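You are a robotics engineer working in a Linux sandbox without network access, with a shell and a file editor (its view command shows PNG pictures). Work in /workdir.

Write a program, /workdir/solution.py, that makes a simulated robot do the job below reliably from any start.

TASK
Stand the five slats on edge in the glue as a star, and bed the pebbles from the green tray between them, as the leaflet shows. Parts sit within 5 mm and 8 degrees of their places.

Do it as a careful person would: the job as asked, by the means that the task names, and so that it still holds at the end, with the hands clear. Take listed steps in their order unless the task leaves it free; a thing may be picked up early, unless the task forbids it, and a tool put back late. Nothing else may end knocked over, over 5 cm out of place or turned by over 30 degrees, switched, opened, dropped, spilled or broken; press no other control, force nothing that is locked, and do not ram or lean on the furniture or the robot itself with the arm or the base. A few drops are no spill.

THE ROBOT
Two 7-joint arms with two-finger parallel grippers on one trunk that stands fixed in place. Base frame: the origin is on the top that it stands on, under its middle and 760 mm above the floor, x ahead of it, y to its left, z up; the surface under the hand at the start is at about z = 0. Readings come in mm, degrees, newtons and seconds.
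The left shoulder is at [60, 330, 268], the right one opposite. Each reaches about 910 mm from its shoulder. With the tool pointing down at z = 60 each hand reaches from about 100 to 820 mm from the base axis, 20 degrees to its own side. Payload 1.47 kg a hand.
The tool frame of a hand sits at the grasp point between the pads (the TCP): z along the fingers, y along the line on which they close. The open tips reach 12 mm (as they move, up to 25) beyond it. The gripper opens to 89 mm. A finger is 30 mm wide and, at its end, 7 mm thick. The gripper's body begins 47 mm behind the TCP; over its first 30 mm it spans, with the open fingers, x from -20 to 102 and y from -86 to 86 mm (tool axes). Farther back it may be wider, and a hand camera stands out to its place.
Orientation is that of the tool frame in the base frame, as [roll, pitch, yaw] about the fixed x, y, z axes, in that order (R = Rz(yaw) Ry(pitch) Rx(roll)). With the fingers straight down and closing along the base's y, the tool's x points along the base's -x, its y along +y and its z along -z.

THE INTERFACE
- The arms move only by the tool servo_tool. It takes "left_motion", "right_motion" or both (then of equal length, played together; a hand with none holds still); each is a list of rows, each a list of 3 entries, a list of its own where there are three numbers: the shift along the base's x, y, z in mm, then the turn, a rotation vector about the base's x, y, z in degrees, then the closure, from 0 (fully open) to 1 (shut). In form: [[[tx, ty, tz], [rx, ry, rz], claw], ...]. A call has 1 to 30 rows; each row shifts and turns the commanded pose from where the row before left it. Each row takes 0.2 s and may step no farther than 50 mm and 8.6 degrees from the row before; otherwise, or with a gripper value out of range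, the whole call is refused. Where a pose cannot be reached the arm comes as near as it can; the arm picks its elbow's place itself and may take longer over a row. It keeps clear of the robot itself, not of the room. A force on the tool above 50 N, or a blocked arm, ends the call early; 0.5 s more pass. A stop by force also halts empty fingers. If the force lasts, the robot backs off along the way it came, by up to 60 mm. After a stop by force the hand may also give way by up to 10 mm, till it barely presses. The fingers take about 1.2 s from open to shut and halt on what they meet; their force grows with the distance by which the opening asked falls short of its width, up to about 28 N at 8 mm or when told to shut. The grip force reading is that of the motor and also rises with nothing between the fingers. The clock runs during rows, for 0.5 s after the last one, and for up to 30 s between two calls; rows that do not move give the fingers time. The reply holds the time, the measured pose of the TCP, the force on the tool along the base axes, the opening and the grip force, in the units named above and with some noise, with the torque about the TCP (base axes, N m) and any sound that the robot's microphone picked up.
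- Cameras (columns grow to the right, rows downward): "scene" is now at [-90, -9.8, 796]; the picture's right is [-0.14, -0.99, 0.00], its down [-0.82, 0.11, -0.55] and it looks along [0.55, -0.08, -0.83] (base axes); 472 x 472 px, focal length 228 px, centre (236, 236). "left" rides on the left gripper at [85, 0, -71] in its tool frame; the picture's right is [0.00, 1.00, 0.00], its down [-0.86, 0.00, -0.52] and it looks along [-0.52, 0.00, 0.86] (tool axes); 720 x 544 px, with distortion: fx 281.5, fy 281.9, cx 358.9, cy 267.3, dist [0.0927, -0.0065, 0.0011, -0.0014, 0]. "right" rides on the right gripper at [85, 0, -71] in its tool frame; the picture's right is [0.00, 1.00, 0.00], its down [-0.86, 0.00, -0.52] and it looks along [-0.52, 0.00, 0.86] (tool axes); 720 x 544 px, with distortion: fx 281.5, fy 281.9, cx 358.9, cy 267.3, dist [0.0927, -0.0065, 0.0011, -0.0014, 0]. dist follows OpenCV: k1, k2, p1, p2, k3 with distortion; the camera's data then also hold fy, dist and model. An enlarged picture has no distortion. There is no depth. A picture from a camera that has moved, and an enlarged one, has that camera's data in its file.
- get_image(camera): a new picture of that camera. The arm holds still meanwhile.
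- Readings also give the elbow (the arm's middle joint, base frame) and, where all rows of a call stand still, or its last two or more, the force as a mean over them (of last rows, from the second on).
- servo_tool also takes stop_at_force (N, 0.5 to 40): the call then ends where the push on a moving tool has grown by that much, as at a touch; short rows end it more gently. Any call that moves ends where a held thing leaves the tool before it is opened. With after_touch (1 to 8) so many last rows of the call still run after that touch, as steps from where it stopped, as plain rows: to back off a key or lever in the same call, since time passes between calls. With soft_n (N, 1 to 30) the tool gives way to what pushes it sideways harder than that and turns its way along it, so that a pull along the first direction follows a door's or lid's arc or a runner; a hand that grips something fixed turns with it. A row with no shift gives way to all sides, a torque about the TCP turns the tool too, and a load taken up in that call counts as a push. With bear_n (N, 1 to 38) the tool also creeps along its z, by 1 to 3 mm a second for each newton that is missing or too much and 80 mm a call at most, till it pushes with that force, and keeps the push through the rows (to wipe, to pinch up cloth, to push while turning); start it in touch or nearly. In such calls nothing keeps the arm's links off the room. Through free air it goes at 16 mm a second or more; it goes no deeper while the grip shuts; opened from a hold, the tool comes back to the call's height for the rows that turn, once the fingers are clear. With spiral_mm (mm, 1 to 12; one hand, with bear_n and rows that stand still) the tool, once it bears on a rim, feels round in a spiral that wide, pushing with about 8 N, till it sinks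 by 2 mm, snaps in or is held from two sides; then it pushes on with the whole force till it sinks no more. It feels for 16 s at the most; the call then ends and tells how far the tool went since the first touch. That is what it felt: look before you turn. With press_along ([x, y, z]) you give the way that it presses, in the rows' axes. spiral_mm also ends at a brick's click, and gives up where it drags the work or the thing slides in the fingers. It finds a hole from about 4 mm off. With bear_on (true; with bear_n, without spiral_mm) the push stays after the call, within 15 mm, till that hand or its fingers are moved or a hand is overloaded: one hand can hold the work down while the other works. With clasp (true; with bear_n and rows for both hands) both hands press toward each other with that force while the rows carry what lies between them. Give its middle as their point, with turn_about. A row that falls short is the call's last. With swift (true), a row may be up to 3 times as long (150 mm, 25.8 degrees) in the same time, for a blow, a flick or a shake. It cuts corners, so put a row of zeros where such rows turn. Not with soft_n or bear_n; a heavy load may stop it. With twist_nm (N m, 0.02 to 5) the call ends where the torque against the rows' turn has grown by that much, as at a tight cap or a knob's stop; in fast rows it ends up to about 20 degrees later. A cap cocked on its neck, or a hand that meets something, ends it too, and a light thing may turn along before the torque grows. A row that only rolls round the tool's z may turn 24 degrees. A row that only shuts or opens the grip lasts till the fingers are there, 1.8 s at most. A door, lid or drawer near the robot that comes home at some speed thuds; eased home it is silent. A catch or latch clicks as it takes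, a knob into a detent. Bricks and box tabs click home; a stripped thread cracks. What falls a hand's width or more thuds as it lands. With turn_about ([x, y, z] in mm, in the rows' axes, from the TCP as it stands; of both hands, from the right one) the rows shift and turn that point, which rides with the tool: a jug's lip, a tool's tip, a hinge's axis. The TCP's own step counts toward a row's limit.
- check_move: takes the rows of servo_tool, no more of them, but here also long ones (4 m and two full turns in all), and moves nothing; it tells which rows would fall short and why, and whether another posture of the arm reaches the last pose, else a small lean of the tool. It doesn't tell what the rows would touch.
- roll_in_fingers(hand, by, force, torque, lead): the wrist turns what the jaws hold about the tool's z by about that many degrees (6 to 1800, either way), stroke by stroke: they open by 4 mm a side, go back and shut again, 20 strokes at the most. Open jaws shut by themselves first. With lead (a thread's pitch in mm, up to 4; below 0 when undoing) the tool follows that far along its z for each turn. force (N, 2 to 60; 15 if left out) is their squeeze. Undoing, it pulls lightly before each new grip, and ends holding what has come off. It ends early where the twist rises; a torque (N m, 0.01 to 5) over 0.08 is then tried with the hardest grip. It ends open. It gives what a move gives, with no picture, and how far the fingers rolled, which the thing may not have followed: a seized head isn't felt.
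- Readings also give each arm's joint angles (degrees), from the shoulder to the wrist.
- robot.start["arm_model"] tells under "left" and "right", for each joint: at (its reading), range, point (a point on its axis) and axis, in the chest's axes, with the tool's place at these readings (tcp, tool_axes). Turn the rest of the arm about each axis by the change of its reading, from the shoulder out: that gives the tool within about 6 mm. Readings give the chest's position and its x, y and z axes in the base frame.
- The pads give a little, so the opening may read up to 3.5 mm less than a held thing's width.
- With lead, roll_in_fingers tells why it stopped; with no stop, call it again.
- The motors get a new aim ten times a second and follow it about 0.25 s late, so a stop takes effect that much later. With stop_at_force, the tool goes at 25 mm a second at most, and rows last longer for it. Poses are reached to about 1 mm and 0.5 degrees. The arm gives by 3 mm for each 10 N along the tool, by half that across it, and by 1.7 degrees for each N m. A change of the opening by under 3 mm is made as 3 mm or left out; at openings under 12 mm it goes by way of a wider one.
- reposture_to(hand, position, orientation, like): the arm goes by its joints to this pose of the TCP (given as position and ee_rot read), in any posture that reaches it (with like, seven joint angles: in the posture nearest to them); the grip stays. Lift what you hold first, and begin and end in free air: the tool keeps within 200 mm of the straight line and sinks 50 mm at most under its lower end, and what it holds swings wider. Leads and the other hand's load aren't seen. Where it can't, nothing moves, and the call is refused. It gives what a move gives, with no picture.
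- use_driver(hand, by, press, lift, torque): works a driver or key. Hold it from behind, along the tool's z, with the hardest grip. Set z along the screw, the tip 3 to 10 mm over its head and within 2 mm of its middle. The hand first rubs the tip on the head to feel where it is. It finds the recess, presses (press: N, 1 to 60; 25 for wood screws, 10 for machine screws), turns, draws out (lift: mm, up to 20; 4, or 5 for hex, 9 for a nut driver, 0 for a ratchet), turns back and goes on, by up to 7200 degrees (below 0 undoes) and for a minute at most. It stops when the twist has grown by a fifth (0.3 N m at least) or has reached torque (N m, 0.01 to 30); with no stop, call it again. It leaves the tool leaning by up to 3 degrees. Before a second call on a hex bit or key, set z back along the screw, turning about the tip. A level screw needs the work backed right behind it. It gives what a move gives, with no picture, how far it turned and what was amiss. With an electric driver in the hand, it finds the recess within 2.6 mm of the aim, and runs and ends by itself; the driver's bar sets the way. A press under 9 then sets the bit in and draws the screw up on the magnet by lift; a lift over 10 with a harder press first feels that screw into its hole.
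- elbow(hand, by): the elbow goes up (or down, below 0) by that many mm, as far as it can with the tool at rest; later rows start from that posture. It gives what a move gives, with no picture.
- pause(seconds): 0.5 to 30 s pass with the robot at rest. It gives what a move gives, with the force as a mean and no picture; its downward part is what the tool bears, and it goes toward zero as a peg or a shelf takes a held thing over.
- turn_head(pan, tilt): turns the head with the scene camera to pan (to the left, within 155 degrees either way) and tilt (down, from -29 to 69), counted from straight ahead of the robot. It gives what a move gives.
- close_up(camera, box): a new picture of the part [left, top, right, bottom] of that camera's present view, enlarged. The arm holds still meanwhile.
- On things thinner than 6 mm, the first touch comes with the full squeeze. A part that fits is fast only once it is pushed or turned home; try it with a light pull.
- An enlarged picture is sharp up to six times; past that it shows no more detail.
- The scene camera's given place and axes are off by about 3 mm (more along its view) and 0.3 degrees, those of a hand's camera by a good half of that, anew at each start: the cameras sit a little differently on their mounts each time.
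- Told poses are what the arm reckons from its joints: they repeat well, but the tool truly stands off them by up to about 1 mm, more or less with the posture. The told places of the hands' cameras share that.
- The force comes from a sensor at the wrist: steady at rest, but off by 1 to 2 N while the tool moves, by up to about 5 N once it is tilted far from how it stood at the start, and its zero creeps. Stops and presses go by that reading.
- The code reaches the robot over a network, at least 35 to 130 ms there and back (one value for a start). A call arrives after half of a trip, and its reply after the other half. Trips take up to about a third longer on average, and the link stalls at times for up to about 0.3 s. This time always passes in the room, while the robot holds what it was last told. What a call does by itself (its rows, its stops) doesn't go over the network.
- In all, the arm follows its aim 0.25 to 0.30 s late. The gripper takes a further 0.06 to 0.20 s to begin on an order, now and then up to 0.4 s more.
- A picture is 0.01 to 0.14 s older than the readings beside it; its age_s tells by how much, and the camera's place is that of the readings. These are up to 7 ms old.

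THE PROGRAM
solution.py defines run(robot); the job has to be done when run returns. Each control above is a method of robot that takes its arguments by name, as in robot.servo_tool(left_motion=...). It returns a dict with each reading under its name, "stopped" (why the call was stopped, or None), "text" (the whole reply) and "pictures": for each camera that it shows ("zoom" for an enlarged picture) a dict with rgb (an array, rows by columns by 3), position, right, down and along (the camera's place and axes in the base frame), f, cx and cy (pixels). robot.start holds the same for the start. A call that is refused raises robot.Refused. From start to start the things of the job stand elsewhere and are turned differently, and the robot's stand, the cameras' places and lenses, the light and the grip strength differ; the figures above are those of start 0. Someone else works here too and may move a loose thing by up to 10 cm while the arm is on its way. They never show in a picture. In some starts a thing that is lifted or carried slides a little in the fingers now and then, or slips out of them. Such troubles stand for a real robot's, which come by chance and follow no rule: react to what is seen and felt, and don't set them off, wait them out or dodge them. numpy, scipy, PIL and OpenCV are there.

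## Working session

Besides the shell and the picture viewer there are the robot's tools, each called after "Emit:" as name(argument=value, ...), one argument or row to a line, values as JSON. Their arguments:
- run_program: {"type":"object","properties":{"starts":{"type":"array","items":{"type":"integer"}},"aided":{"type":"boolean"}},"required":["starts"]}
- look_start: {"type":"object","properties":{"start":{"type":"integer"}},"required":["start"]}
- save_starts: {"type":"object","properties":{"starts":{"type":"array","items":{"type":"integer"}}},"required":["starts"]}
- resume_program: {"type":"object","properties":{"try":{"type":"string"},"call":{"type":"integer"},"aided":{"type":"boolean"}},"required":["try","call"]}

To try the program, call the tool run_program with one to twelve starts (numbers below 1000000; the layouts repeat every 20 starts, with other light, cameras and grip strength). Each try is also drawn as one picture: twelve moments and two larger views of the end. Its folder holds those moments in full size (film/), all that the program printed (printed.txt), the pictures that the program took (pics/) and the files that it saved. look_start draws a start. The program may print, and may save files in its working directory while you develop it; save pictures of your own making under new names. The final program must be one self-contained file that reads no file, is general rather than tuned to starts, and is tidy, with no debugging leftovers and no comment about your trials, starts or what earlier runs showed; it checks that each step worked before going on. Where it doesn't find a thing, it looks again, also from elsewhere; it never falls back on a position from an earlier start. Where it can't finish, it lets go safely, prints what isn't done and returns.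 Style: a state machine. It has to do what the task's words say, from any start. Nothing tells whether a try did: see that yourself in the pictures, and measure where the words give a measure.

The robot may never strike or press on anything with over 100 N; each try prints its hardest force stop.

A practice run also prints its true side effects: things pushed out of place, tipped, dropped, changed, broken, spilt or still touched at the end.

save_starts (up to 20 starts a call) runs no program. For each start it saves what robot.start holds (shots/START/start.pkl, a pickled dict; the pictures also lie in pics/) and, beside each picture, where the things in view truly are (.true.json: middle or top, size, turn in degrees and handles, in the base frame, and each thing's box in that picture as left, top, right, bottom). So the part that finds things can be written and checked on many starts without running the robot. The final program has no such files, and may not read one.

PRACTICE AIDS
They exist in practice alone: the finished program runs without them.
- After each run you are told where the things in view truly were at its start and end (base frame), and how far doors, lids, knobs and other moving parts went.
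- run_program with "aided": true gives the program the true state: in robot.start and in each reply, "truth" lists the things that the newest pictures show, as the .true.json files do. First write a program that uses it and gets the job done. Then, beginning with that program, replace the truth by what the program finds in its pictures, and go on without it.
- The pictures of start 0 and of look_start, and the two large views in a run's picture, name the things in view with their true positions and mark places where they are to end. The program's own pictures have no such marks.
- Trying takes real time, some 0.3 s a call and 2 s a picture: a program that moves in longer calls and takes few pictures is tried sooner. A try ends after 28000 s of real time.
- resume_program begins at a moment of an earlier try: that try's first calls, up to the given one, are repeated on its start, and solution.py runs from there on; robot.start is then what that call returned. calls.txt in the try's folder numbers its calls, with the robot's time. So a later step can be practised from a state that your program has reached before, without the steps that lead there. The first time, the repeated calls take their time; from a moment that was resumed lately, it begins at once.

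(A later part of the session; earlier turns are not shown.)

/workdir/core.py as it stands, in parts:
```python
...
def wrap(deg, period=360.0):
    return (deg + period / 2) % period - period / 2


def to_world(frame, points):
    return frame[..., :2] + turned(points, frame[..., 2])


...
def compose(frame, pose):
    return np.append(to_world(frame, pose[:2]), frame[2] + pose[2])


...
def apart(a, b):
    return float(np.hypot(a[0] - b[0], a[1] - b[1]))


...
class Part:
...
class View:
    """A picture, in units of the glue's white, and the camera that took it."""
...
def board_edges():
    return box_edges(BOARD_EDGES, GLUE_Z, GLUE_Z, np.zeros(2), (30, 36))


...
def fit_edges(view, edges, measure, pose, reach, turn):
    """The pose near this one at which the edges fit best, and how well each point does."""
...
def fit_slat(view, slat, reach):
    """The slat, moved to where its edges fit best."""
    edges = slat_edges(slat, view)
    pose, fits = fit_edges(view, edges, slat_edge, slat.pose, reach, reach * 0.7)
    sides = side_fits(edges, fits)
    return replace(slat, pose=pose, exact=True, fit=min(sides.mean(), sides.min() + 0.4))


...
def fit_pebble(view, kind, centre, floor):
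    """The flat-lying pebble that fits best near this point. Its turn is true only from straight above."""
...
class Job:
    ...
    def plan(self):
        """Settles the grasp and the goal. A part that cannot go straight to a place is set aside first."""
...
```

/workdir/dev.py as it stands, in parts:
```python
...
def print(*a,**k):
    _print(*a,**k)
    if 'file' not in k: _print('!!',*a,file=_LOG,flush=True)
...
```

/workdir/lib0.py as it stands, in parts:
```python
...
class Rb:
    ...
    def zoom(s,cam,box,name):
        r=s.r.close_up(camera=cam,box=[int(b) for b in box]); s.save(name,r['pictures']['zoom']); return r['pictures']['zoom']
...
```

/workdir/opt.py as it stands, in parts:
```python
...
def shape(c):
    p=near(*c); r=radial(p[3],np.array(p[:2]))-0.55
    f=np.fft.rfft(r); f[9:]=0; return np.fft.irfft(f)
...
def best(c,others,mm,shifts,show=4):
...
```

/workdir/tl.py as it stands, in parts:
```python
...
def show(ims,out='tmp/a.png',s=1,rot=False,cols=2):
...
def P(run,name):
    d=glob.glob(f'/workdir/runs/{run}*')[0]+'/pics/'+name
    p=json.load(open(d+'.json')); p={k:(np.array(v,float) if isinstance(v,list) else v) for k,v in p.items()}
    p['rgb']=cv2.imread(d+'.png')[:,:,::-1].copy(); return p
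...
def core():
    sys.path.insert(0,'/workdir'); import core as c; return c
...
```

View /workdir/tmp/end040.png

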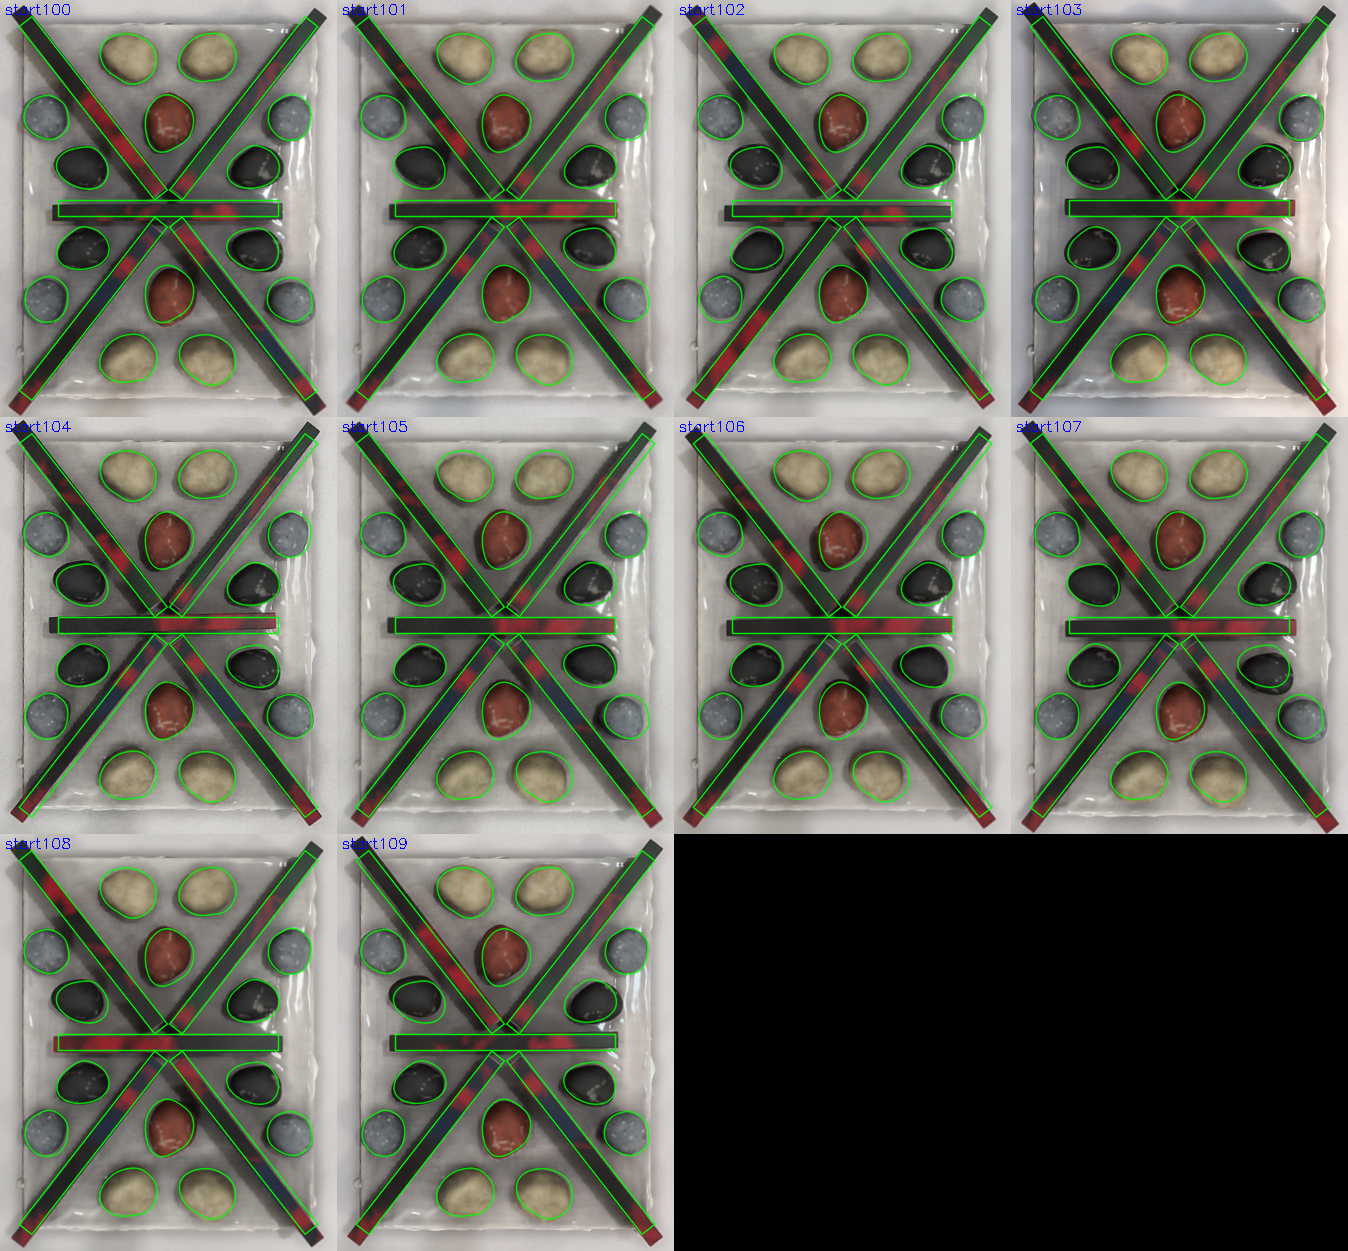

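```bash
cd /workdir && cat > tmp/truth040.txt <<'E'
100 s307,-84,130 s411,-81,-127 s304,-6,-126 s357,-43,2 s409,-4,-50 315,-47,2 284,-65,-108 283,-26,-69 435,-22,-109 340,-89,-104 381,-87,-74 313,-108,-142 403,19,-140 406,-103,-34
101 s309,-85,-51 s412,-83,-127 s306,-6,-127 s411,-5,-50 s358,-44,1 317,-46,3 285,-26,-71 284,-64,-108 436,-23,-110 342,-89,-102 382,-87,-73 381,-3,-107 338,-1,-75 314,-106,-144 405,18,-142 407,-105,-33
102 s307,-85,-51 s411,-84,-127 s411,-6,-51 s356,-44,1 s305,-9,-127 403,-46,1 316,-48,2 283,-68,-108 283,-28,-69 437,-65,-69 435,-24,-108 339,-92,-104 382,-90,-74 335,-4,-74 313,13,-33 313,-109,-136
103 s306,-86,-51 s411,-82,-126 s305,-7,-127 s411,-6,-51 s359,-46,1 315,-47,2 285,-66,-109 283,-27,-68 338,-1,-74 338,-89,-103 380,-2,-104 381,-89,-74 314,-109,-144 403,18,-141 405,-106,-34
104 s308,-86,-51 s412,-81,-126 s306,-8,-126 s410,-4,-50 s359,-43,3 315,-48,3 282,-27,-69 282,-68,-109 435,-24,-108 380,-89,-73 379,0,-103 337,-91,-103 314,-110,-142 403,18,-141 406,-105,-33
105 s308,-85,-50 s414,-79,-125 s306,-7,-126 s411,-2,-50 s359,-41,2 318,-45,2 404,-41,1 434,-60,-68 283,-24,-68 283,-63,-106 434,-21,-109 337,0,-73 383,-84,-73 342,-88,-103 314,-104,-143 403,20,-141
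106 s309,21,-49 s413,27,-125 s307,100,-126 s411,102,-49 s361,62,3 404,64,2 320,59,2 287,41,-107 286,79,-69 439,47,-69 438,84,-108 338,104,-69 385,19,-73 342,19,-103 314,120,-33 407,125,-137
107 s307,-135,-50 s412,-131,-126 s305,-57,-126 s410,-53,-50 s358,-95,2 316,-98,2 282,-77,-68 282,-117,-107 434,-71,-108 336,-52,-74 382,-139,-74 337,-139,-103 313,-158,-144 403,-32,-141 406,-155,-34
108 s308,-134,130 s411,-131,-126 s305,-58,-126 s410,-54,130 s358,-95,-178 316,-99,2 283,-116,-108 284,-77,-68 434,-73,-108 339,-140,-104 382,-136,-74 379,-49,-102 337,-52,-74 314,-158,-143 403,-32,-141 406,-155,-33
109 s307,-135,-50 s412,-132,-127 s306,-57,-126 s359,-94,2 s411,-55,-51 315,-97,1 404,-93,2 437,-112,-70 283,-77,-68 283,-115,-105 436,-73,-109 380,-140,-75 338,-138,-104 312,-35,-34 406,-155,-34 403,-32,-141
E
cat > chk2.py <<'E'
"""True end poses against the leaflet; the board's pose is that of the parts as a whole, and, second, fixed to its edges in the picture."""
import sys,glob,numpy as np
from scipy.optimize import least_squares
from tl import *
c=core()
L=[(k,np.array(q)) for k,ps in c.LEAFLET for q in ps]
for line in open(sys.argv[1]):
    s,*it=line.split()
    T=[(x[0]=='s',np.array(x.lstrip('s').split(','),float)) for x in it]
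    b=np.r_[np.mean([p[:2] for sl,p in T if sl],0),1.5]
    M=[min((l for l in L if (l[0]=='slat')==sl),key=lambda l:c.apart(c.compose(b,l[1]),p)) for sl,p in T]
    f=lambda b:np.concatenate([c.to_world(b,m[1][:2])-p[:2] for m,(sl,p) in zip(M,T)])
    b=least_squares(f,b).x
    d=np.linalg.norm(f(b).reshape(-1,2),axis=1)
    a=[abs(c.wrap(p[2]-b[2]-m[1][2]+(90 if sl else 0),180 if sl else 360)) for m,(sl,p) in zip(M,T)]
    # the star against the board in the last overhead picture
    run=glob.glob(f'runs/{sys.argv[2]}_start{s}')[0].split('/')[-1]
    names=sorted((x.split('/')[-1][:-4] for x in glob.glob('runs/'+run+'/pics/*zoom.png')),key=lambda n:int(n.split('_')[0]))
    for n in names[::-1]:
        p=P(run,n)
        if abs(p['position'][2]-310)<12: break
    white=np.percentile(p['rgb'].reshape(-1,3),80,axis=0); e=c.board_edges(); best=None
    for dz in np.arange(-9,9.1,1.5):
        v=c.View(p,p['position']+(0,0,dz),white)
        q,ft=c.fit_edges(v,e,c.glue_edge,np.r_[p['position'][:2],b[2]],6.0,3.0)
        if best is None or ft.mean()>best[0]: best=ft.mean(),q,v
    _,q,v=best
    seen=[(c.fit_slat(v,c.Part(k,c.compose(q,l),8.3),4.0) if k=='slat' else c.fit_pebble(v,k,c.compose(q,l),8.3)) for k,l in L]
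    pe=np.array([c.apart(x.pose,c.compose(q,l)) for x,(k,l) in zip(seen,L)])
    print(s,'truth: n',len(T),'max mm %.1f (%s) max deg %.1f (%s)'%(d.max(),M[d.argmax()][0],max(a),M[int(np.argmax(a))][0]),'board',b.round(1),'| picture, all 19 vs board edges: max mm %.1f (%s)'%(pe.max(),L[pe.argmax()][0]),'yaw',q[2].round(1))
E
python chk2.py tmp/truth040.txt 040
```

```text
100 truth: n 14 max mm 3.7 (slat) max deg 2.9 (grey) board [358.3 -44.1   1.6] | picture, all 19 vs board edges: max mm 3.7 (slat) yaw 1.8
101 truth: n 16 max mm 3.7 (slat) max deg 3.4 (black) board [359.9 -44.6   0.9] | picture, all 19 vs board edges: max mm 3.2 (tan) yaw 1.0
102 truth: n 16 max mm 3.7 (slat) max deg 7.2 (grey) board [358.7 -46.5   1.3] | picture, all 19 vs board edges: max mm 3.8 (slat) yaw 1.3
103 truth: n 15 max mm 3.9 (slat) max deg 2.5 (grey) board [358.7 -45.4   1. ] | picture, all 19 vs board edges: max mm 3.6 (slat) yaw 1.3
104 truth: n 15 max mm 3.5 (black) max deg 1.8 (grey) board [358.5 -45.4   1.7] | picture, all 19 vs board edges: max mm 3.6 (black) yaw 1.9
105 truth: n 16 max mm 4.2 (slat) max deg 2.2 (tan) board [359.5 -42.5   1.8] | picture, all 19 vs board edges: max mm 3.4 (slat) yaw 1.5
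106 truth: n 16 max mm 4.2 (slat) max deg 5.4 (grey) board [361.5  62.2   2.1] | picture, all 19 vs board edges: max mm 4.3 (slat) yaw 2.2
107 truth: n 15 max mm 4.0 (slat) max deg 1.7 (grey) board [358.2 -94.8   1.8] | picture, all 19 vs board edges: max mm 3.9 (slat) yaw 1.8
108 truth: n 16 max mm 3.0 (red) max deg 1.8 (grey) board [358.8 -94.7   1.7] | picture, all 19 vs board edges: max mm 3.1 (slat) yaw 1.9
109 truth: n 16 max mm 3.2 (slat) max deg 3.8 (tan) board [359.1 -94.8   1.2] | picture, all 19 vs board edges: max mm 3.7 (black) yaw 1.4
```

```bash
cd /workdir && ls runs | head -40 | tr '\n' ' '; echo; for f in an1.py an2.py an3.py an4.py an5.py an6.py an7.py an8.py an9.py an10.py an11.py; do echo "== $f"; head -c 600 $f; echo; done; ls tmp | head -100 | tr '\n' ' '
```

```text
002_start2 003_start2 004_start2 005_start2 006_start2 007_start2 008_start2 009_start0 009_start1 009_start11 009_start13 009_start19 009_start25 009_start6 009_start8 010_start2 011_start2 012_start2 013_start3 013_start4 013_start5 014_start3 014_start4 014_start5 015_start4 015_start5 015_start7 016_start3 017_start0 017_start1 017_start10 017_start2 017_start3 017_start4 017_start6 017_start9 018_start10 018_start3 018_start6 018_start8 
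== an1.py
from tl import *; from lib0 import *
a=L('004','boardz');b=L('004','boardz2')
# board corners triangulated (rotated picture coordinates)
for u,v in [((191,71),(907,92)),((473,66),(1216,85)),((143,541),(918,486))]:
    print(tri([(a,(719-u[0],545-u[1])),(b,(719-(v[0]-720),545-v[1]))]))
show([ortho(a,(365,-50),7,220,260,.33),ortho(b,(365,-50),7,220,260,.33)],'tmp/a.png')
# finger geometry in tool frame
import json
for n,op in [('fing100',0),('fing70',26.9),('fing50',44)]:
    p=L('005',n); print(n,p['f'],p['cx'],p['cy'])
p=L('005','fing100')
tp=dict(p); tp['position']=np.array([85.,0,-71]); tp['
== an2.py
from tl import *; from lib0 import *
from scipy import ndimage as ni
p=L('005','plan'); im=cv2.rotate(p['rgb'],cv2.ROTATE_180).astype(np.float32)
g=im.mean(2)
c=np.array([(239,65),(776,60),(800,754),(231,764)])/1.5
# refine border lines (dark line)
def line(a,b):
    n=np.array([-(b-a)[1],(b-a)[0]]);n/=np.linalg.norm(n)
    pts=[]
    for t in np.linspace(.08,.92,120):
        q=a+(b-a)*t; s=np.arange(-4,4.01,.1)
        v=ni.map_coordinates(g,[q[1]+s*n[1],q[0]+s*n[0]],order=3)
        pts.append(q+n*s[v.argmin()])
    pts=np.array(pts,np.float32); l=cv2.fitLine(pts,cv2.DIST_WELSCH,0.3,.01,.01
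== an3.py
from tl import *; from lib0 import *
names=['z_start']+[f'z_{dx}_{h}' for dx in [17.5,14,0] for h in [19,16,13,10,7,3]]
ims=[]
for n in names:
    o=ortho(L('007',n),(356,-112),29.5,60,40,.2); cv2.putText(o,n,(5,20),0,.6,(255,0,0),2); ims.append(o)
    red=(o[...,0].astype(int)-o[...,1]>25)&(o[...,1]<70); red[:30]=0
    c=np.where(red.sum(0)>10)[0]
    print(n,-112+30-c.max()*.2 if len(c) else None)
show(ims[1:],cols=6,s=.7)

== an4.py
from tl import *; from lib0 import *
ims=[]
for s in range(20):
    d=pickle.load(open(f'shots/{s}/start.pkl','rb')); line=f'{s:2d} '
    for h in ('left','right'):
        p=d['pictures'][h]; R=Rot.from_euler('xyz',d[h+'_ee_rot'],degrees=True).as_matrix()
        line+=f"| {((p['position']-d[h+'_position'])@R).round(1)} {(p['along']@R).round(3)} f {p['f']} c {p['cx']},{p['cy']} {p['dist'][0]} op {d[h+'_opening']} "
        if h=='left' or s<20: 
            o=cv2.resize(p['rgb'],None,fx=.3,fy=.3,interpolation=cv2.INTER_AREA); cv2.putText(o,f'{s}{h[0]}',(3,155),0,.6,(255,0,0),2); ims.append(o)
== an5.py
from tl import *; from lib0 import *
import re
M=np.array([[0,1,0],[-.8563,0,-.5165],[-.5165,0,.8563]])
for l in open(glob.glob('runs/008*/printed.txt')[0]):
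    m=re.match(r'\s+(t\d[ac]) .*\] (\[.*\])$',l)
    if m:
        p=L('008',m[1]); T=np.array(eval(m[2])); R=np.array([p['right'],p['down'],p['along']]).T@M
        print(m[1],((p['position']-T)@R).round(1),(p['position']-T-R@[85,0,-70.7]).round(1), round(np.degrees(np.arctan2(-R[1,0],-R[0,0]))))
for n,T in [('held',[355.4,-45,91]),('pre',[391.5,115.2,100.1])]:
    p=L('006',n);R=np.array([p['right'],p['down'],p['along']]).T@M;print(n,((
== an6.py
from tl import *
from lib0 import *
M0=np.array([[0,1,0],[-.8563,0,-.5165],[-.5165,0,.8563]])
def tips(p):
    g=cv2.GaussianBlur(p['rgb'].astype(np.float32).mean(2),(0,0),.7)
    out=[]
    for sx in(-1,1):
        x=sx*.465+np.linspace(-.07,.07,281); y=.17+np.linspace(-.05,.07,241)
        X,Y=np.meshgrid(x,y)
        w=cv2.remap(g,(X*p['f']+p['cx']).astype(np.float32),(Y*p['f']+p['cy']).astype(np.float32),cv2.INTER_LINEAR)
        dark=np.median(w[-30:,110:170]); 
        light=np.median(w[:20,100:180])
        m=(w<(dark+light)/2).astype(np.uint8)
        n,lab=cv2.connectedComponents(m); 
== an7.py
from tl import *
from vis import *
import geo
SH={0:0,1:0,6:100,8:-50,11:50,13:0,19:0,25:0}
KIND={(28,24):'red',(28,23):'tan',(26,20):'black',(22,21):'grey'}
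np.set_printoptions(suppress=True,linewidth=200)
N=180; TH=np.arange(N)*2.
def white(s,n='r_board'):
    v=View(D(s,n)); return np.median(v.colours(at_height(grid([358,-46+SH[s]],(60,50),2),8)).reshape(-1,3),0)
def trace(v,c,z):
    r=np.arange(6,19,.1); c=np.array(c[:2],float)
    for it in range(3):
        col=v.colours(at_height(c+heading(TH)[:,None]*r[:,None],z))
        g=(col[...,1]-(col[...,0]+col[...,2])/2)/(col.mean(-1)+.05)
   
== an8.py
from an7 import *
from lib0 import Rot
cal={}
for s in ST:
    for h in 'lr':
        P,t=fingertips(View(D(s,h+'_fing'))); cal[s,h]=P; print(s,h,P.round(2),t.round(3).tolist())
A=np.array(list(cal.values())); print(A.mean(0),A.std(0)); NOM=A.mean(0)*[0,1,1]
def bias(s,h):
    d=glob.glob(f'runs/009_start{s}/pics/*_{h}.json')
    return None
for s in (1,6,8,11,19,25):
    w=white(s); T=[t for t in D(s,'r_low2')['truth'] if 'oval' in t['name']]
    E=[];Bs=[]
    for k,t in enumerate(T):
        p=D(s,f'r_peb{k}'); v=View(p,white=w)
        c,r,e=trace(v,t['centre'],t['centre'][2])
        shif
== an9.py
from an7 import *
NOM=np.array([0,18.46,109.28])
def calview(s,h,n):
    P,_=fingertips(View(D(s,h+'_fing'))); p=D(s,n); v=View(p,white=white(s,h+'_board'))
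    v.position=v.position-(P-NOM)@v.axes; return v
if __name__=='__main__':
  ims=[]
  for s in ST:
    for h in 'lr':
        v=calview(s,h,h+'_board'); c=np.array([358,-46+SH[s]],float); yaw=2.
        off=np.arange(-7,7.01,.1)
        for it in range(3):
            R=[];prof=[]
            for n,(hw,hl) in zip((0,90,180,270),((95,75),(75,95))*2):
                t=np.linspace(-hl+8,hl-8,60)
                P=c+turned(np.stack(np.broadc
== an10.py
from an7 import *
out=pickle.load(open('tmp/outl.pkl','rb'))
YAW={'red':lambda sx,sy:0,'tan':lambda sx,sy:-90-sx*sy*20,'black':lambda sx,sy:-90-sx*sy*14.5,'grey':lambda sx,sy:-90-sx*sy*54.5}
K=np.arange(10); SHAPE={}
for kind in YAW:
    F=[];O=[]
    for s,k,kd,t,c,r in out:
        if kd!=kind or s==19: continue
        f=np.fft.rfft(r)[:10]/N*2*np.exp(1j*K*np.radians(t['yaw'])); f[0]/=2; F.append(f)
        m=np.mean([c2-t2['centre'][:2] for s2,_,_,t2,c2,_ in out if s2==s],0)
        O.append(turned(c-t['centre'][:2]-m,-t['yaw']))
    f=np.mean(F,0); print(kind,len(F),'sd',np.std(F,0).round
== an11.py
from an9 import *
def slatness(c):
    r,g,b=np.moveaxis(c,-1,0); m=c.mean(-1)
    brown=np.minimum((r-g)*.6,g-b)/(m+.04)
    return np.clip((.16-brown)/.14,0,1)*np.clip((.45-np.minimum(g,b+.1))/.15,0,1)
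ims=[]
for s in ST:
    v=calview(s,'l','l_rack'); T=[t for t in D(s,'l_rack')['truth'] if 'slat' in t['name']]; c=np.mean([t['centre'] for t in T],0)
    o=ndimage.gaussian_filter(v.colours(at_height(grid(c,(85,125),.6,T[0]['yaw']%180-90),29)),(1,1,0))[::-1,::-1]
    ims+=[np.clip(o*400,0,255).astype(np.uint8),(slatness(o)*255).astype(np.uint8)]
show(ims,cols=4)

a.png b.png board_mean.npy c.png core_015.py core_017.py core_020.py core_023.py core_028.py core_036.py core_040.py end040.png exp.py lookouts.pkl outl.pkl plan.npy plan.pkl reviews.pkl scenes0.png scenes1.png truth040.txt 
```

View /workdir/start0/pics/000_left.png

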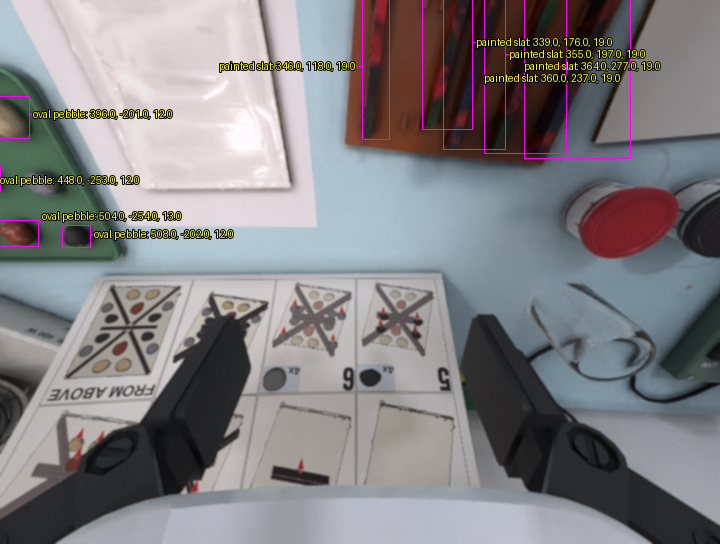

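```bash
cd /workdir && cat an2.py; ls start0 start0/pics; ls runs/005_start2 runs/005_start2/pics
```

```text
from tl import *; from lib0 import *
from scipy import ndimage as ni
p=L('005','plan'); im=cv2.rotate(p['rgb'],cv2.ROTATE_180).astype(np.float32)
g=im.mean(2)
c=np.array([(239,65),(776,60),(800,754),(231,764)])/1.5
# refine border lines (dark line)
def line(a,b):
    n=np.array([-(b-a)[1],(b-a)[0]]);n/=np.linalg.norm(n)
    pts=[]
    for t in np.linspace(.08,.92,120):
        q=a+(b-a)*t; s=np.arange(-4,4.01,.1)
        v=ni.map_coordinates(g,[q[1]+s*n[1],q[0]+s*n[0]],order=3)
        pts.append(q+n*s[v.argmin()])
    pts=np.array(pts,np.float32); l=cv2.fitLine(pts,cv2.DIST_WELSCH,0.3,.01,.01).ravel()
    return np.cross([l[2],l[3],1],[l[2]+l[0],l[3]+l[1],1])
ls=[line(c[i],c[(i+1)%4]) for i in range(4)]
cc=np.array([np.cross(ls[i-1],ls[i]) for i in range(4)]);cc=cc[:,:2]/cc[:,2:]
print(cc*1.5)
S=6;W,H=170,210
dst=np.array([(-75,-95),(75,-95),(75,95),(-75,95)])*S+[W*S/2,H*S/2]
Hm=cv2.getPerspectiveTransform(cc.astype(np.float32),dst.astype(np.float32))
r=cv2.warpPerspective(im,Hm,(W*S,H*S),flags=cv2.INTER_CUBIC)
np.save('tmp/plan.npy',r)
rg=cv2.GaussianBlur(r,(0,0),1)
bg=cv2.morphologyEx(rg,cv2.MORPH_CLOSE,np.ones((181,181)));bg=cv2.GaussianBlur(bg,(0,0),20)
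d=np.abs(rg/bg-1).max(2)
m=(d>.3).astype(np.uint8)
m[:int((H/2-94.3)*S)]=0;m[int((H/2+94.3)*S):]=0;m[:,:int((W/2-74.3)*S)]=0;m[:,int((W/2+74.3)*S):]=0
m=cv2.morphologyEx(m,cv2.MORPH_OPEN,np.ones((2,2)))
m=ni.binary_fill_holes(cv2.morphologyEx(m,cv2.MORPH_CLOSE,np.ones((3,3)))).astype(np.uint8)
m=cv2.morphologyEx(m,cv2.MORPH_OPEN,cv2.getStructuringElement(2,(9,9)))
cs,_=cv2.findContours(m,cv2.RETR_EXTERNAL,cv2.CHAIN_APPROX_NONE)
o=np.clip(r*1.5,0,255).astype(np.uint8)
out=[]
for k in cs:
    if cv2.contourArea(k)<100*S*S: continue
    cv2.drawContours(o,[k],-1,(0,255,0),1)
    P=k[:,0].astype(float); X=np.c_[(H*S/2-P[:,1])/S,(W*S/2-P[:,0])/S].astype(np.float32)  # board x (far), y (left)
    M=cv2.moments(X); cx,cy=M['m10']/M['m00'],M['m01']/M['m00']
    ang=.5*np.degrees(np.arctan2(2*M['mu11'],M['mu20']-M['mu02']))
    e=np.array([np.cos(np.radians(ang)),np.sin(np.radians(ang))]);f=np.array([-e[1],e[0]])
    a=(X-[cx,cy])@e;b=(X-[cx,cy])@f
    bc=np.array([cx,cy])+e*(a.max()+a.min())/2+f*(b.max()+b.min())/2
    col=r[int(H*S/2-cx*S),int(W*S/2-cy*S)].round()
    print(f'{cx:7.2f} {cy:7.2f} box {bc.round(2)} ang {ang:7.1f} size {np.ptp(a):.1f} {np.ptp(b):.1f}',col)
    out.append((cx,cy,ang,X,col))
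pickle.dump(out,open('tmp/plan.pkl','wb'))
show([o],s=.8)
start0:
pics

start0/pics:
000_left.json
000_left.png
000_right.json
000_right.png
000_scene.json
000_scene.png
runs/005_start2:
calls.txt
film
film.png
fing0.pkl
fing100.pkl
fing30.pkl
fing50.pkl
fing60.pkl
fing70.pkl
fing80.pkl
fing90.pkl
leaf.pkl
pics
plan.pkl
plan0.pkl
plan1.pkl
plan2.pkl
plan3.pkl
printed.txt
side.pkl
sidez.pkl
sidez2.pkl
solution.py

runs/005_start2/pics:
000_left.json
000_left.png
000_right.json
000_right.png
000_scene.json
000_scene.png
004_right.json
004_right.png
005_zoom.json
005_zoom.png
006_zoom.json
006_zoom.png
008_zoom.json
008_zoom.png
009_zoom.json
009_zoom.png
010_zoom.json
010_zoom.png
015_zoom.json
015_zoom.png
022_zoom.json
022_zoom.png
031_zoom.json
031_zoom.png
038_zoom.json
038_zoom.png
045_zoom.json
045_zoom.png
053_zoom.json
053_zoom.png
061_zoom.json
061_zoom.png
068_zoom.json
068_zoom.png
079_right.json
079_right.png
080_zoom.json
080_zoom.png
083_zoom.json
083_zoom.png
```

```bash
cd /workdir && cat an9.py | tail -22; python - <<'E'
from tl import *
m=np.load('tmp/board_mean.npy'); print(m.shape,m.min(),m.max())
r=np.load('tmp/plan.npy'); print(r.shape)
a=np.clip((m-0.5)*400,0,255).astype(np.uint8) if m.max()<3 else m.astype(np.uint8)
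r=np.clip(r*1.3,0,255).astype(np.uint8)
r=cv2.resize(r,None,fx=a.shape[0]/r.shape[0],fy=a.shape[0]/r.shape[0],interpolation=cv2.INTER_AREA)
show([a,r],s=900/a.shape[0])
E
```

```text
NOM=np.array([0,18.46,109.28])
def calview(s,h,n):
    P,_=fingertips(View(D(s,h+'_fing'))); p=D(s,n); v=View(p,white=white(s,h+'_board'))
    v.position=v.position-(P-NOM)@v.axes; return v
if __name__=='__main__':
  ims=[]
  for s in ST:
    for h in 'lr':
        v=calview(s,h,h+'_board'); c=np.array([358,-46+SH[s]],float); yaw=2.
        off=np.arange(-7,7.01,.1)
        for it in range(3):
            R=[];prof=[]
            for n,(hw,hl) in zip((0,90,180,270),((95,75),(75,95))*2):
                t=np.linspace(-hl+8,hl-8,60)
                P=c+turned(np.stack(np.broadcast_arrays(hw+off[None],t[:,None]),-1),yaw+n)
                col=v.colours(at_height(P,8)).mean(-1)
                g=-ndimage.gaussian_filter(col,(1,3),order=(0,1))
                e=off[0]+.1*peak(g); m=np.median(e); ok=abs(e-m)<1.5; k=np.polyfit(t[ok],e[ok],1); R.append((k[1],k[0])); prof.append(col.mean(0))
            R=np.array(R); c+=turned([(R[0,0]-R[2,0])/2,(R[1,0]-R[3,0])/2],yaw); yaw-=np.degrees(R[:,1].mean())
        print(s,h,(c-[0,SH[s]]).round(2),round(yaw,2),'size',(190+R[0,0]+R[2,0]).round(2),(150+R[1,0]+R[3,0]).round(2),np.degrees(R[:,1]).round(2))
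        ims.append(v.colours(at_height(grid(c,(102,82),.2,yaw),8)))
  m=np.mean(ims,0)[::-1,::-1]; np.save('tmp/board_mean.npy',m); show([np.clip((m-.55)*400,0,255).astype(np.uint8)],'tmp/b.png')
(1021, 821, 3) 0.43491483 1.3717229
(1260, 1020, 3)
```

View /workdir/tmp/a.png

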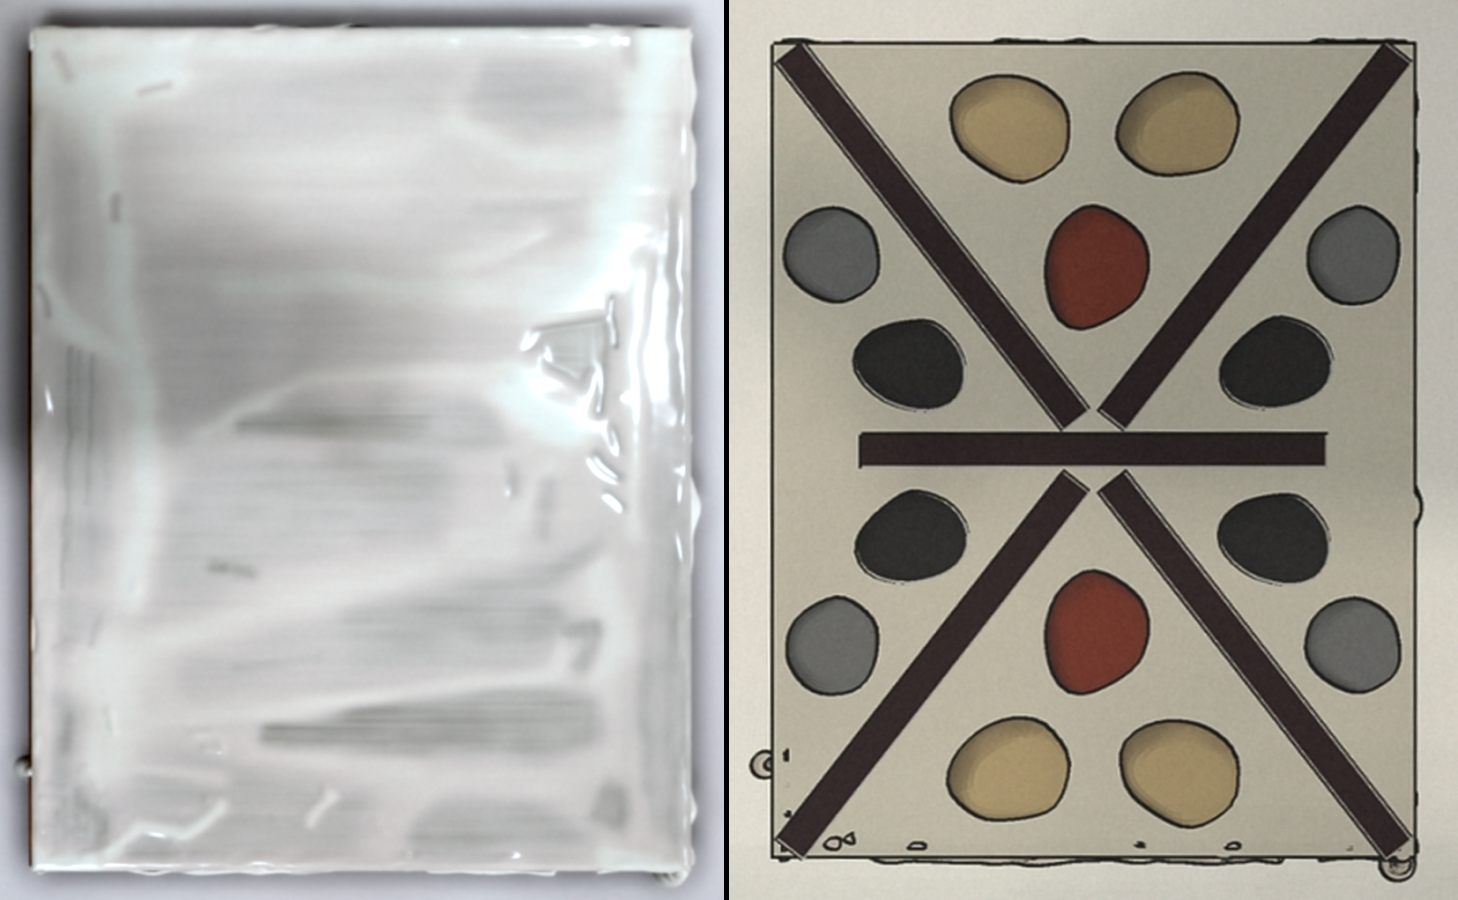

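```bash
cd /workdir && python - <<'E'
import json,glob
d=json.load(open(glob.glob('shots/0/pics/*left*.true.json')[0]))
seen=set()
for t in (d if isinstance(d,list) else d['things']):
    k=(t['name'],str(t.get('size')))
    if k not in seen: seen.add(k); print(t)
E
python an2.py | tail -22; cat dev.py; cat sv.sh
```

```text
{'name': 'painted slat', 'centre': [364.0, 277.0, 19.0], 'size': [8.0, 110.0, 21.0], 'yaw': -97.0, 'tilt': 0, 'foot_top_z': [8.0, 29.0], 'box': [524, -23, 630, 158]}
{'name': 'oval pebble', 'centre': [504.0, -254.0, 13.0], 'size': [28.0, 24.0, 18.0], 'yaw': -5.0, 'tilt': 0, 'foot_top_z': [4.0, 22.0], 'box': [-2, 220, 38, 246]}
{'name': 'oval pebble', 'centre': [509.0, -402.0, 12.0], 'size': [28.0, 23.0, 17.0], 'yaw': -11.0, 'tilt': 0, 'foot_top_z': [4.0, 21.0]}
{'name': 'oval pebble', 'centre': [508.0, -202.0, 12.0], 'size': [26.0, 20.0, 16.0], 'yaw': -23.0, 'tilt': 0, 'foot_top_z': [4.0, 20.0], 'box': [62, 225, 90, 247]}
{'name': 'oval pebble', 'centre': [448.0, -253.0, 12.0], 'size': [22.0, 21.0, 15.0], 'yaw': 16.0, 'tilt': 0, 'foot_top_z': [4.0, 19.0], 'box': [-26, 166, 0, 191]}
[[237.54950721  63.74600396]
 [775.02760413  59.40125128]
 [799.10699746 753.54911471]
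 [230.38049129 763.89496209]]
 -75.21  -20.49 box [-75.02 -20.22] ang    66.5 size 29.6 24.7 [124. 107.  79.]
 -74.95   19.31 box [-75.08  19.77] ang   -72.9 size 29.8 24.4 [127. 112.  82.]
 -45.68  -60.85 box [-45.63 -61.12] ang    54.3 size 23.6 22.2 [81. 80. 77.]
 -45.99   60.65 box [-45.83  60.75] ang   -23.2 size 23.8 22.1 [80. 79. 76.]
 -42.69   -0.47 box [-43.32  -0.65] ang   -17.0 size 29.8 24.7 [87. 44. 35.]
 -20.74  -42.51 box [-20.37 -42.17] ang    81.2 size 26.5 21.4 [35. 34. 33.]
 -20.68   42.24 box [-20.47  42.63] ang   -70.6 size 27.3 21.1 [36. 36. 34.]
 -50.10  -37.70 box [-50.36 -37.85] ang    38.0 size 109.6 9.3 [39. 31. 32.]
 -50.24   37.59 box [-50.16  38.44] ang   -38.0 size 111.2 10.0 [42. 34. 33.]
  19.83   42.51 box [20.13 42.96] ang    81.5 size 26.5 21.7 [31. 30. 29.]
  19.92  -42.82 box [ 20.13 -42.37] ang   -71.1 size 27.3 21.1 [31. 29. 29.]
  45.45   60.80 box [45.54 60.49] ang    55.6 size 23.6 22.2 [71. 72. 70.]
  45.12  -60.96 box [ 45.26 -60.86] ang   -23.1 size 23.8 22.1 [67. 68. 67.]
  42.48   -0.45 box [41.86 -0.57] ang   -17.1 size 29.8 24.8 [73. 37. 28.]
  75.29   19.09 box [75.52 19.37] ang    66.2 size 29.6 24.7 [118. 102.  76.]
  75.55  -20.19 box [ 75.46 -19.72] ang   -73.0 size 29.9 24.5 [108.  93.  70.]
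  25.24  -18.94 box [ 25.18 -27.  ] ang   -47.1 size 158.9 79.2 [33. 28. 28.]
  49.83   37.44 box [49.96 37.53] ang    38.0 size 109.2 9.3 [33. 28. 26.]


# ======================= development logging
import time as _time, pickle as _pickle
_T={'t':None,'n':0}
def _things(r):
    t=r.get('truth',[]); return t['things'] if isinstance(t,dict) else t
def _f(a,n=1): return np.round(np.asarray(a,float),n).tolist()
def _near(p,kind=None):
    T=[t for t in (_T['t'] or []) if 'yaw' in t and 'centre' in t] ; T=[t for t in T if kind is None or ('slat' in t['name'])==(kind=='slat')]
    if not T: return ''
    t=min(T,key=lambda t:apart(t['centre'],p))
    yaw=t['yaw']+(90 if kind=='slat' else 0)
    return f"[truth d {_f(np.array(t['centre'][:2])-p[:2])} z {t['centre'][2]} dyaw {wrap(yaw-p[2],180 if kind=='slat' else 360):.0f} tilt {t.get('tilt')}]"
class _Spy:
    def __init__(s,r): s.r=r; s.start=r.start; s.Refused=r.Refused; s.k=0
    def __getattr__(s,name):
        f=getattr(s.r,name)
        def g(**kw):
            if s.k>2200: raise SystemExit('too many calls')
            r=f(**kw); s.k+=1; _T['k']=s.k
            if r.get('pictures'): _T['n']+=1
            if 'truth' in r:
                new=_things(r)
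                if new: _T['t']=new
            if 'time' in r: _T['time']=r['time']
            st=r.get('stopped')
            if st and 'as much as was asked' not in st: _log('   STOP',st)
            for l in r.get('text','').split('\n'):
                if 'sound' in l or 'hear' in l or 'short' in l: _log('   TEXT',l[:200])
            if r.get('pictures'): _T['last']=r
            return r
        return g
_LOG=open('log.txt','w')
def _log(*a): print(*a,file=_LOG,flush=True)
_print=print
def print(*a,**k):
    _print(*a,**k)
    if 'file' not in k: _print('!!',*a,file=_LOG,flush=True)
_VS=[]
def _ctx():
    j=_T.get('job')
    if j is None: return None
    pk=lambda p: None if p is None else dict(kind=p.kind,pose=p.pose.copy(),floor=p.floor,upright=p.upright,exact=p.exact,traced=p.traced)
    return dict(board=j.board,tray=j.tray,part=pk(j.part),grasp=None if j.move is None else dict(vars(j.move.grasp)),goal=j.move and j.move.goal,on_board=[pk(p) for p in j.on_board],holding=j.held_width)
_view=Arm.view
def _v(s,pic):
    v=_view(s,pic); _VS.append(dict(n=_T['n'],call=_T.get('k'),state=_T.get('state'),side=s.side,position=v.position.copy(),white=np.array(s.white),pose=s.pose.copy(),rotation=s.rotation.copy(),opening=s.opening,truth=_T['t'],given=np.array(pic['position']),ctx=_ctx())); return v
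Arm.view=_v
def _wrapstate(name):
    f=getattr(Job,name)
    def g(s):
        _T['state']=name; t0=_time.process_time(); r=None
        try:
            r=f(s); return r
        finally:
            h=f"{_T.get('k')} t{_T.get('time',0):.0f} p{_T['n']} {name} ({_time.process_time()-t0:.1f})"; a=s.arm
            if name=='review':
                _log(h,'board',_f(s.board,2),'white',_f(a.white,0),'n',len(s.on_board))
                for p in s.strays if r is State.FIND else []: _log('       STRAY',p.kind,_f(relative(s.board,p.pose)),bool(p.upright),bool(p.exact),'%.2f'%p.fit,_near(p.pose,p.kind))
                for p in s.places:
                    if p.part is not None and (s.move and p is s.move.place or r is State.FINISH or not p.done):
                        d=relative(s.board,p.part.pose)-p.pose; d[2]=wrap(d[2],180 if p.kind=='slat' else 360)
                        _log('      ',p.kind,_f(p.pose),'err',_f(d),'%.1f'%np.hypot(*d[:2]),'up',p.part.upright,'ex',p.part.exact,_near(p.part.pose,p.kind))
            elif name=='find' and r: _log(h,s.part.kind,_f(s.part.pose),s.part.floor,s.part.upright,'of',len(s.off_board),_near(s.part.pose,s.part.kind))
            elif name=='plan' and r is State.PICK:
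                m=s.move; g_=m.grasp; tool=compose(m.goal,g_.pose)
                _log(h,s.part.kind,'grasp',_f(g_.pose),'w %.1f'%g_.width,g_.lift,g_.gap,'cost %.1f'%m.cost,'to',_f(m.place.pose) if m.place else 'ASIDE','shift',_f(relative(s.board,m.goal)[:2]-m.place.pose[:2]) if m.place else _f(m.goal),'room %.1f'%s.surroundings(s.part).finger_room(tool,g_.width+2.6,m.floor+g_.lift))
            elif name in('pick','carry','set_down','recover','stand_up','roll','drag'): _log(h,_f(a.pose),'op',a.opening,'j',_f(a.reading[a.side+'_joint angles'],0),'el',_f(a.reading[a.side+'_elbow'],0),_f(s.part.pose) if name=='pick' else '')
            else: _log(h)
    setattr(Job,name,g)
for _s in State:
    if _s is not State.END: _wrapstate(_s.name.lower())
_sink=Arm.sink
def _sk(s,tool,z,step,force):
    r=_sink(s,tool,z,step,force); _log('      sink to %.1f'%z,r,'z %.1f'%s.pose[2],'off',_f([*(s.pose[:2]-tool[:2]),wrap(s.pose[3]-tool[2])]),'F',s.reading[s.side+'_force'],'op',s.opening); return r
Arm.sink=_sk
_reg=register
def register(view,board,slats):
    r=_reg(view,board,slats); _log('      register',None if r is None else _f(r-board,2)); return r
_fp=fit_pebble
def fit_pebble(view,kind,centre,floor):
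    r=_fp(view,kind,centre,floor)
    if view.position[2]<230: _log('      pebble',kind,None if r is None else (_f(r.pose),bool(r.upright),bool(r.exact),round(float(r.fit),2)),_near(centre if r is None else r.pose,kind))
    return r
_tp=trace_pebble
def trace_pebble(view,kind,centre,floor):
    r=_tp(view,kind,centre,floor)
    if view.position[2]<230: _log('      traced',kind,_f(r.pose),'fit %.2f'%r.fit,'r %.1f %.1f'%(r.radii.min(),r.radii.max()),_near(r.pose,kind))
    return r
_cal=Arm.calibrate
def _c(s,b): _cal(s,b); _log('      mount',s.side,_f(s.mount_error,2),'bias',_f(s.camera_bias))
Arm.calibrate=_c
_carry=Job.carry
def _ca(s):
    k=_T['carries']=_T.get('carries',0)+1
    if k in DROPS: _T['drop']=DROPS[k]
    return _carry(s)
Job.carry=_ca
_play=Arm.play
def _pl(s,steps,opening=None,**kw):
    f=_T.pop('drop',None)
    if f is None: return _play(s,steps,opening,**kw)
    k=int(f*(len(steps)-1)); steps=list(steps)+[np.zeros((2,3))]*max(0,min(30-len(steps),k+6-len(steps)))
    rows=[[list(map(float,a)),list(map(float,b)),float(1-(s.opening+8)/FULL_OPENING) if k<=i<k+3 else 1.0] for i,(a,b) in enumerate(steps)]
    _log('   FORCED DROP row',k,'of',len(rows))
    s.take_reading(s.robot.servo_tool(**{s.side+'_motion':rows}))
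Arm.play=_pl
_wo=way_out
def way_out(arm,slat,around):
    t0=_time.process_time(); r=_wo(arm,slat,around); _log('      way_out',_f(slat.pose),_f(r),'%.1fs'%(_time.process_time()-t0)); return r
_lc=Job.look_closely
def _lcl(s,part):
    r=_lc(s,part)
    if DROPS.get('flip') and r is not None and r.kind!='slat' and r.floor!=GLUE_Z and s.rolls<DROPS['flip'] and r.exact:
        r.upright=False; _log('   PRETEND FLIPPED')
    return r
Job.look_closely=_lcl
_follow=Arm.follow
def _fo(s,poses,opening=None,**kw):
    p=s.pose.copy(); r=_follow(s,poses,opening,**kw)
    if 'bear_n' in kw: _log('      bear',_f(p),'->',_f(s.pose),s.reading[s.side+'_force'],'op',s.opening)
    return r
Arm.follow=_fo
def run(robot):
    spy=_Spy(robot)
    if DROPS.get('rand'):
        rng=np.random.default_rng(int(robot.start['pictures']['left']['rgb'].sum())%100000)
        DROPS[int(rng.integers(1,6))]=float(rng.uniform(0.05,1.0))
        for k in rng.choice(np.arange(8,27),DROPS['rand'],replace=False): DROPS[int(k)]=float(rng.uniform(0.05,1.0))
        _log('DROPS',DROPS)
    if RESUME:
        a,b=spy.get_image(camera='left'),spy.get_image(camera='right')
        spy.start=dict(spy.pause(seconds=0.5),pictures={**a['pictures'],**b['pictures']})
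    j=_T['job']=Job(spy)
    if RESUME:
        for side,(m,w) in RESUME['arms'].items(): j.arms[side].mount_error=np.array(m); j.arms[side].white=np.array(w)
        j.board=np.array(RESUME['board']); j.prepared=True
        def prep():
            for arm in j.arms.values():
                if arm.pose[2]<60: arm.grip(arm.opening+4)
                arm.rise(CARRY_Z)
            j.leads=[(k,np.array(p)) for k,p in DROPS.get("leads",[])]; j.use(RESUME["side"]); return State.REVIEW
        j.prepare=prep
    if DROPS.get('only'):
        keep=[j.places[k] for k in DROPS['only']]; j.places=keep
    if STOP_AT:
        rv=j.review
        def review():
            r=rv()
            return State.END if r is State.FIND and j.open_places[0].step>=STOP_AT and not j.strays else r
        j.review=review
    try: j.run()
    finally: _pickle.dump(_VS,open('views.pkl','wb'))
grep -v "sink\|register\|mount\|  pebble\|  traced" $1 | sed -E 's/\[truth d/[t/; s/up True ex True//; s/ tilt 0//; s/ el \[[^]]*\]//; s/ white \[[^]]*\]//; s/\.0([],])/\1/g; s/ t[0-9]+ p[0-9]+//; s/ \([0-9.]+\)//; s/out of reach, approached as far as the arm can//' | cut -c1-190
```

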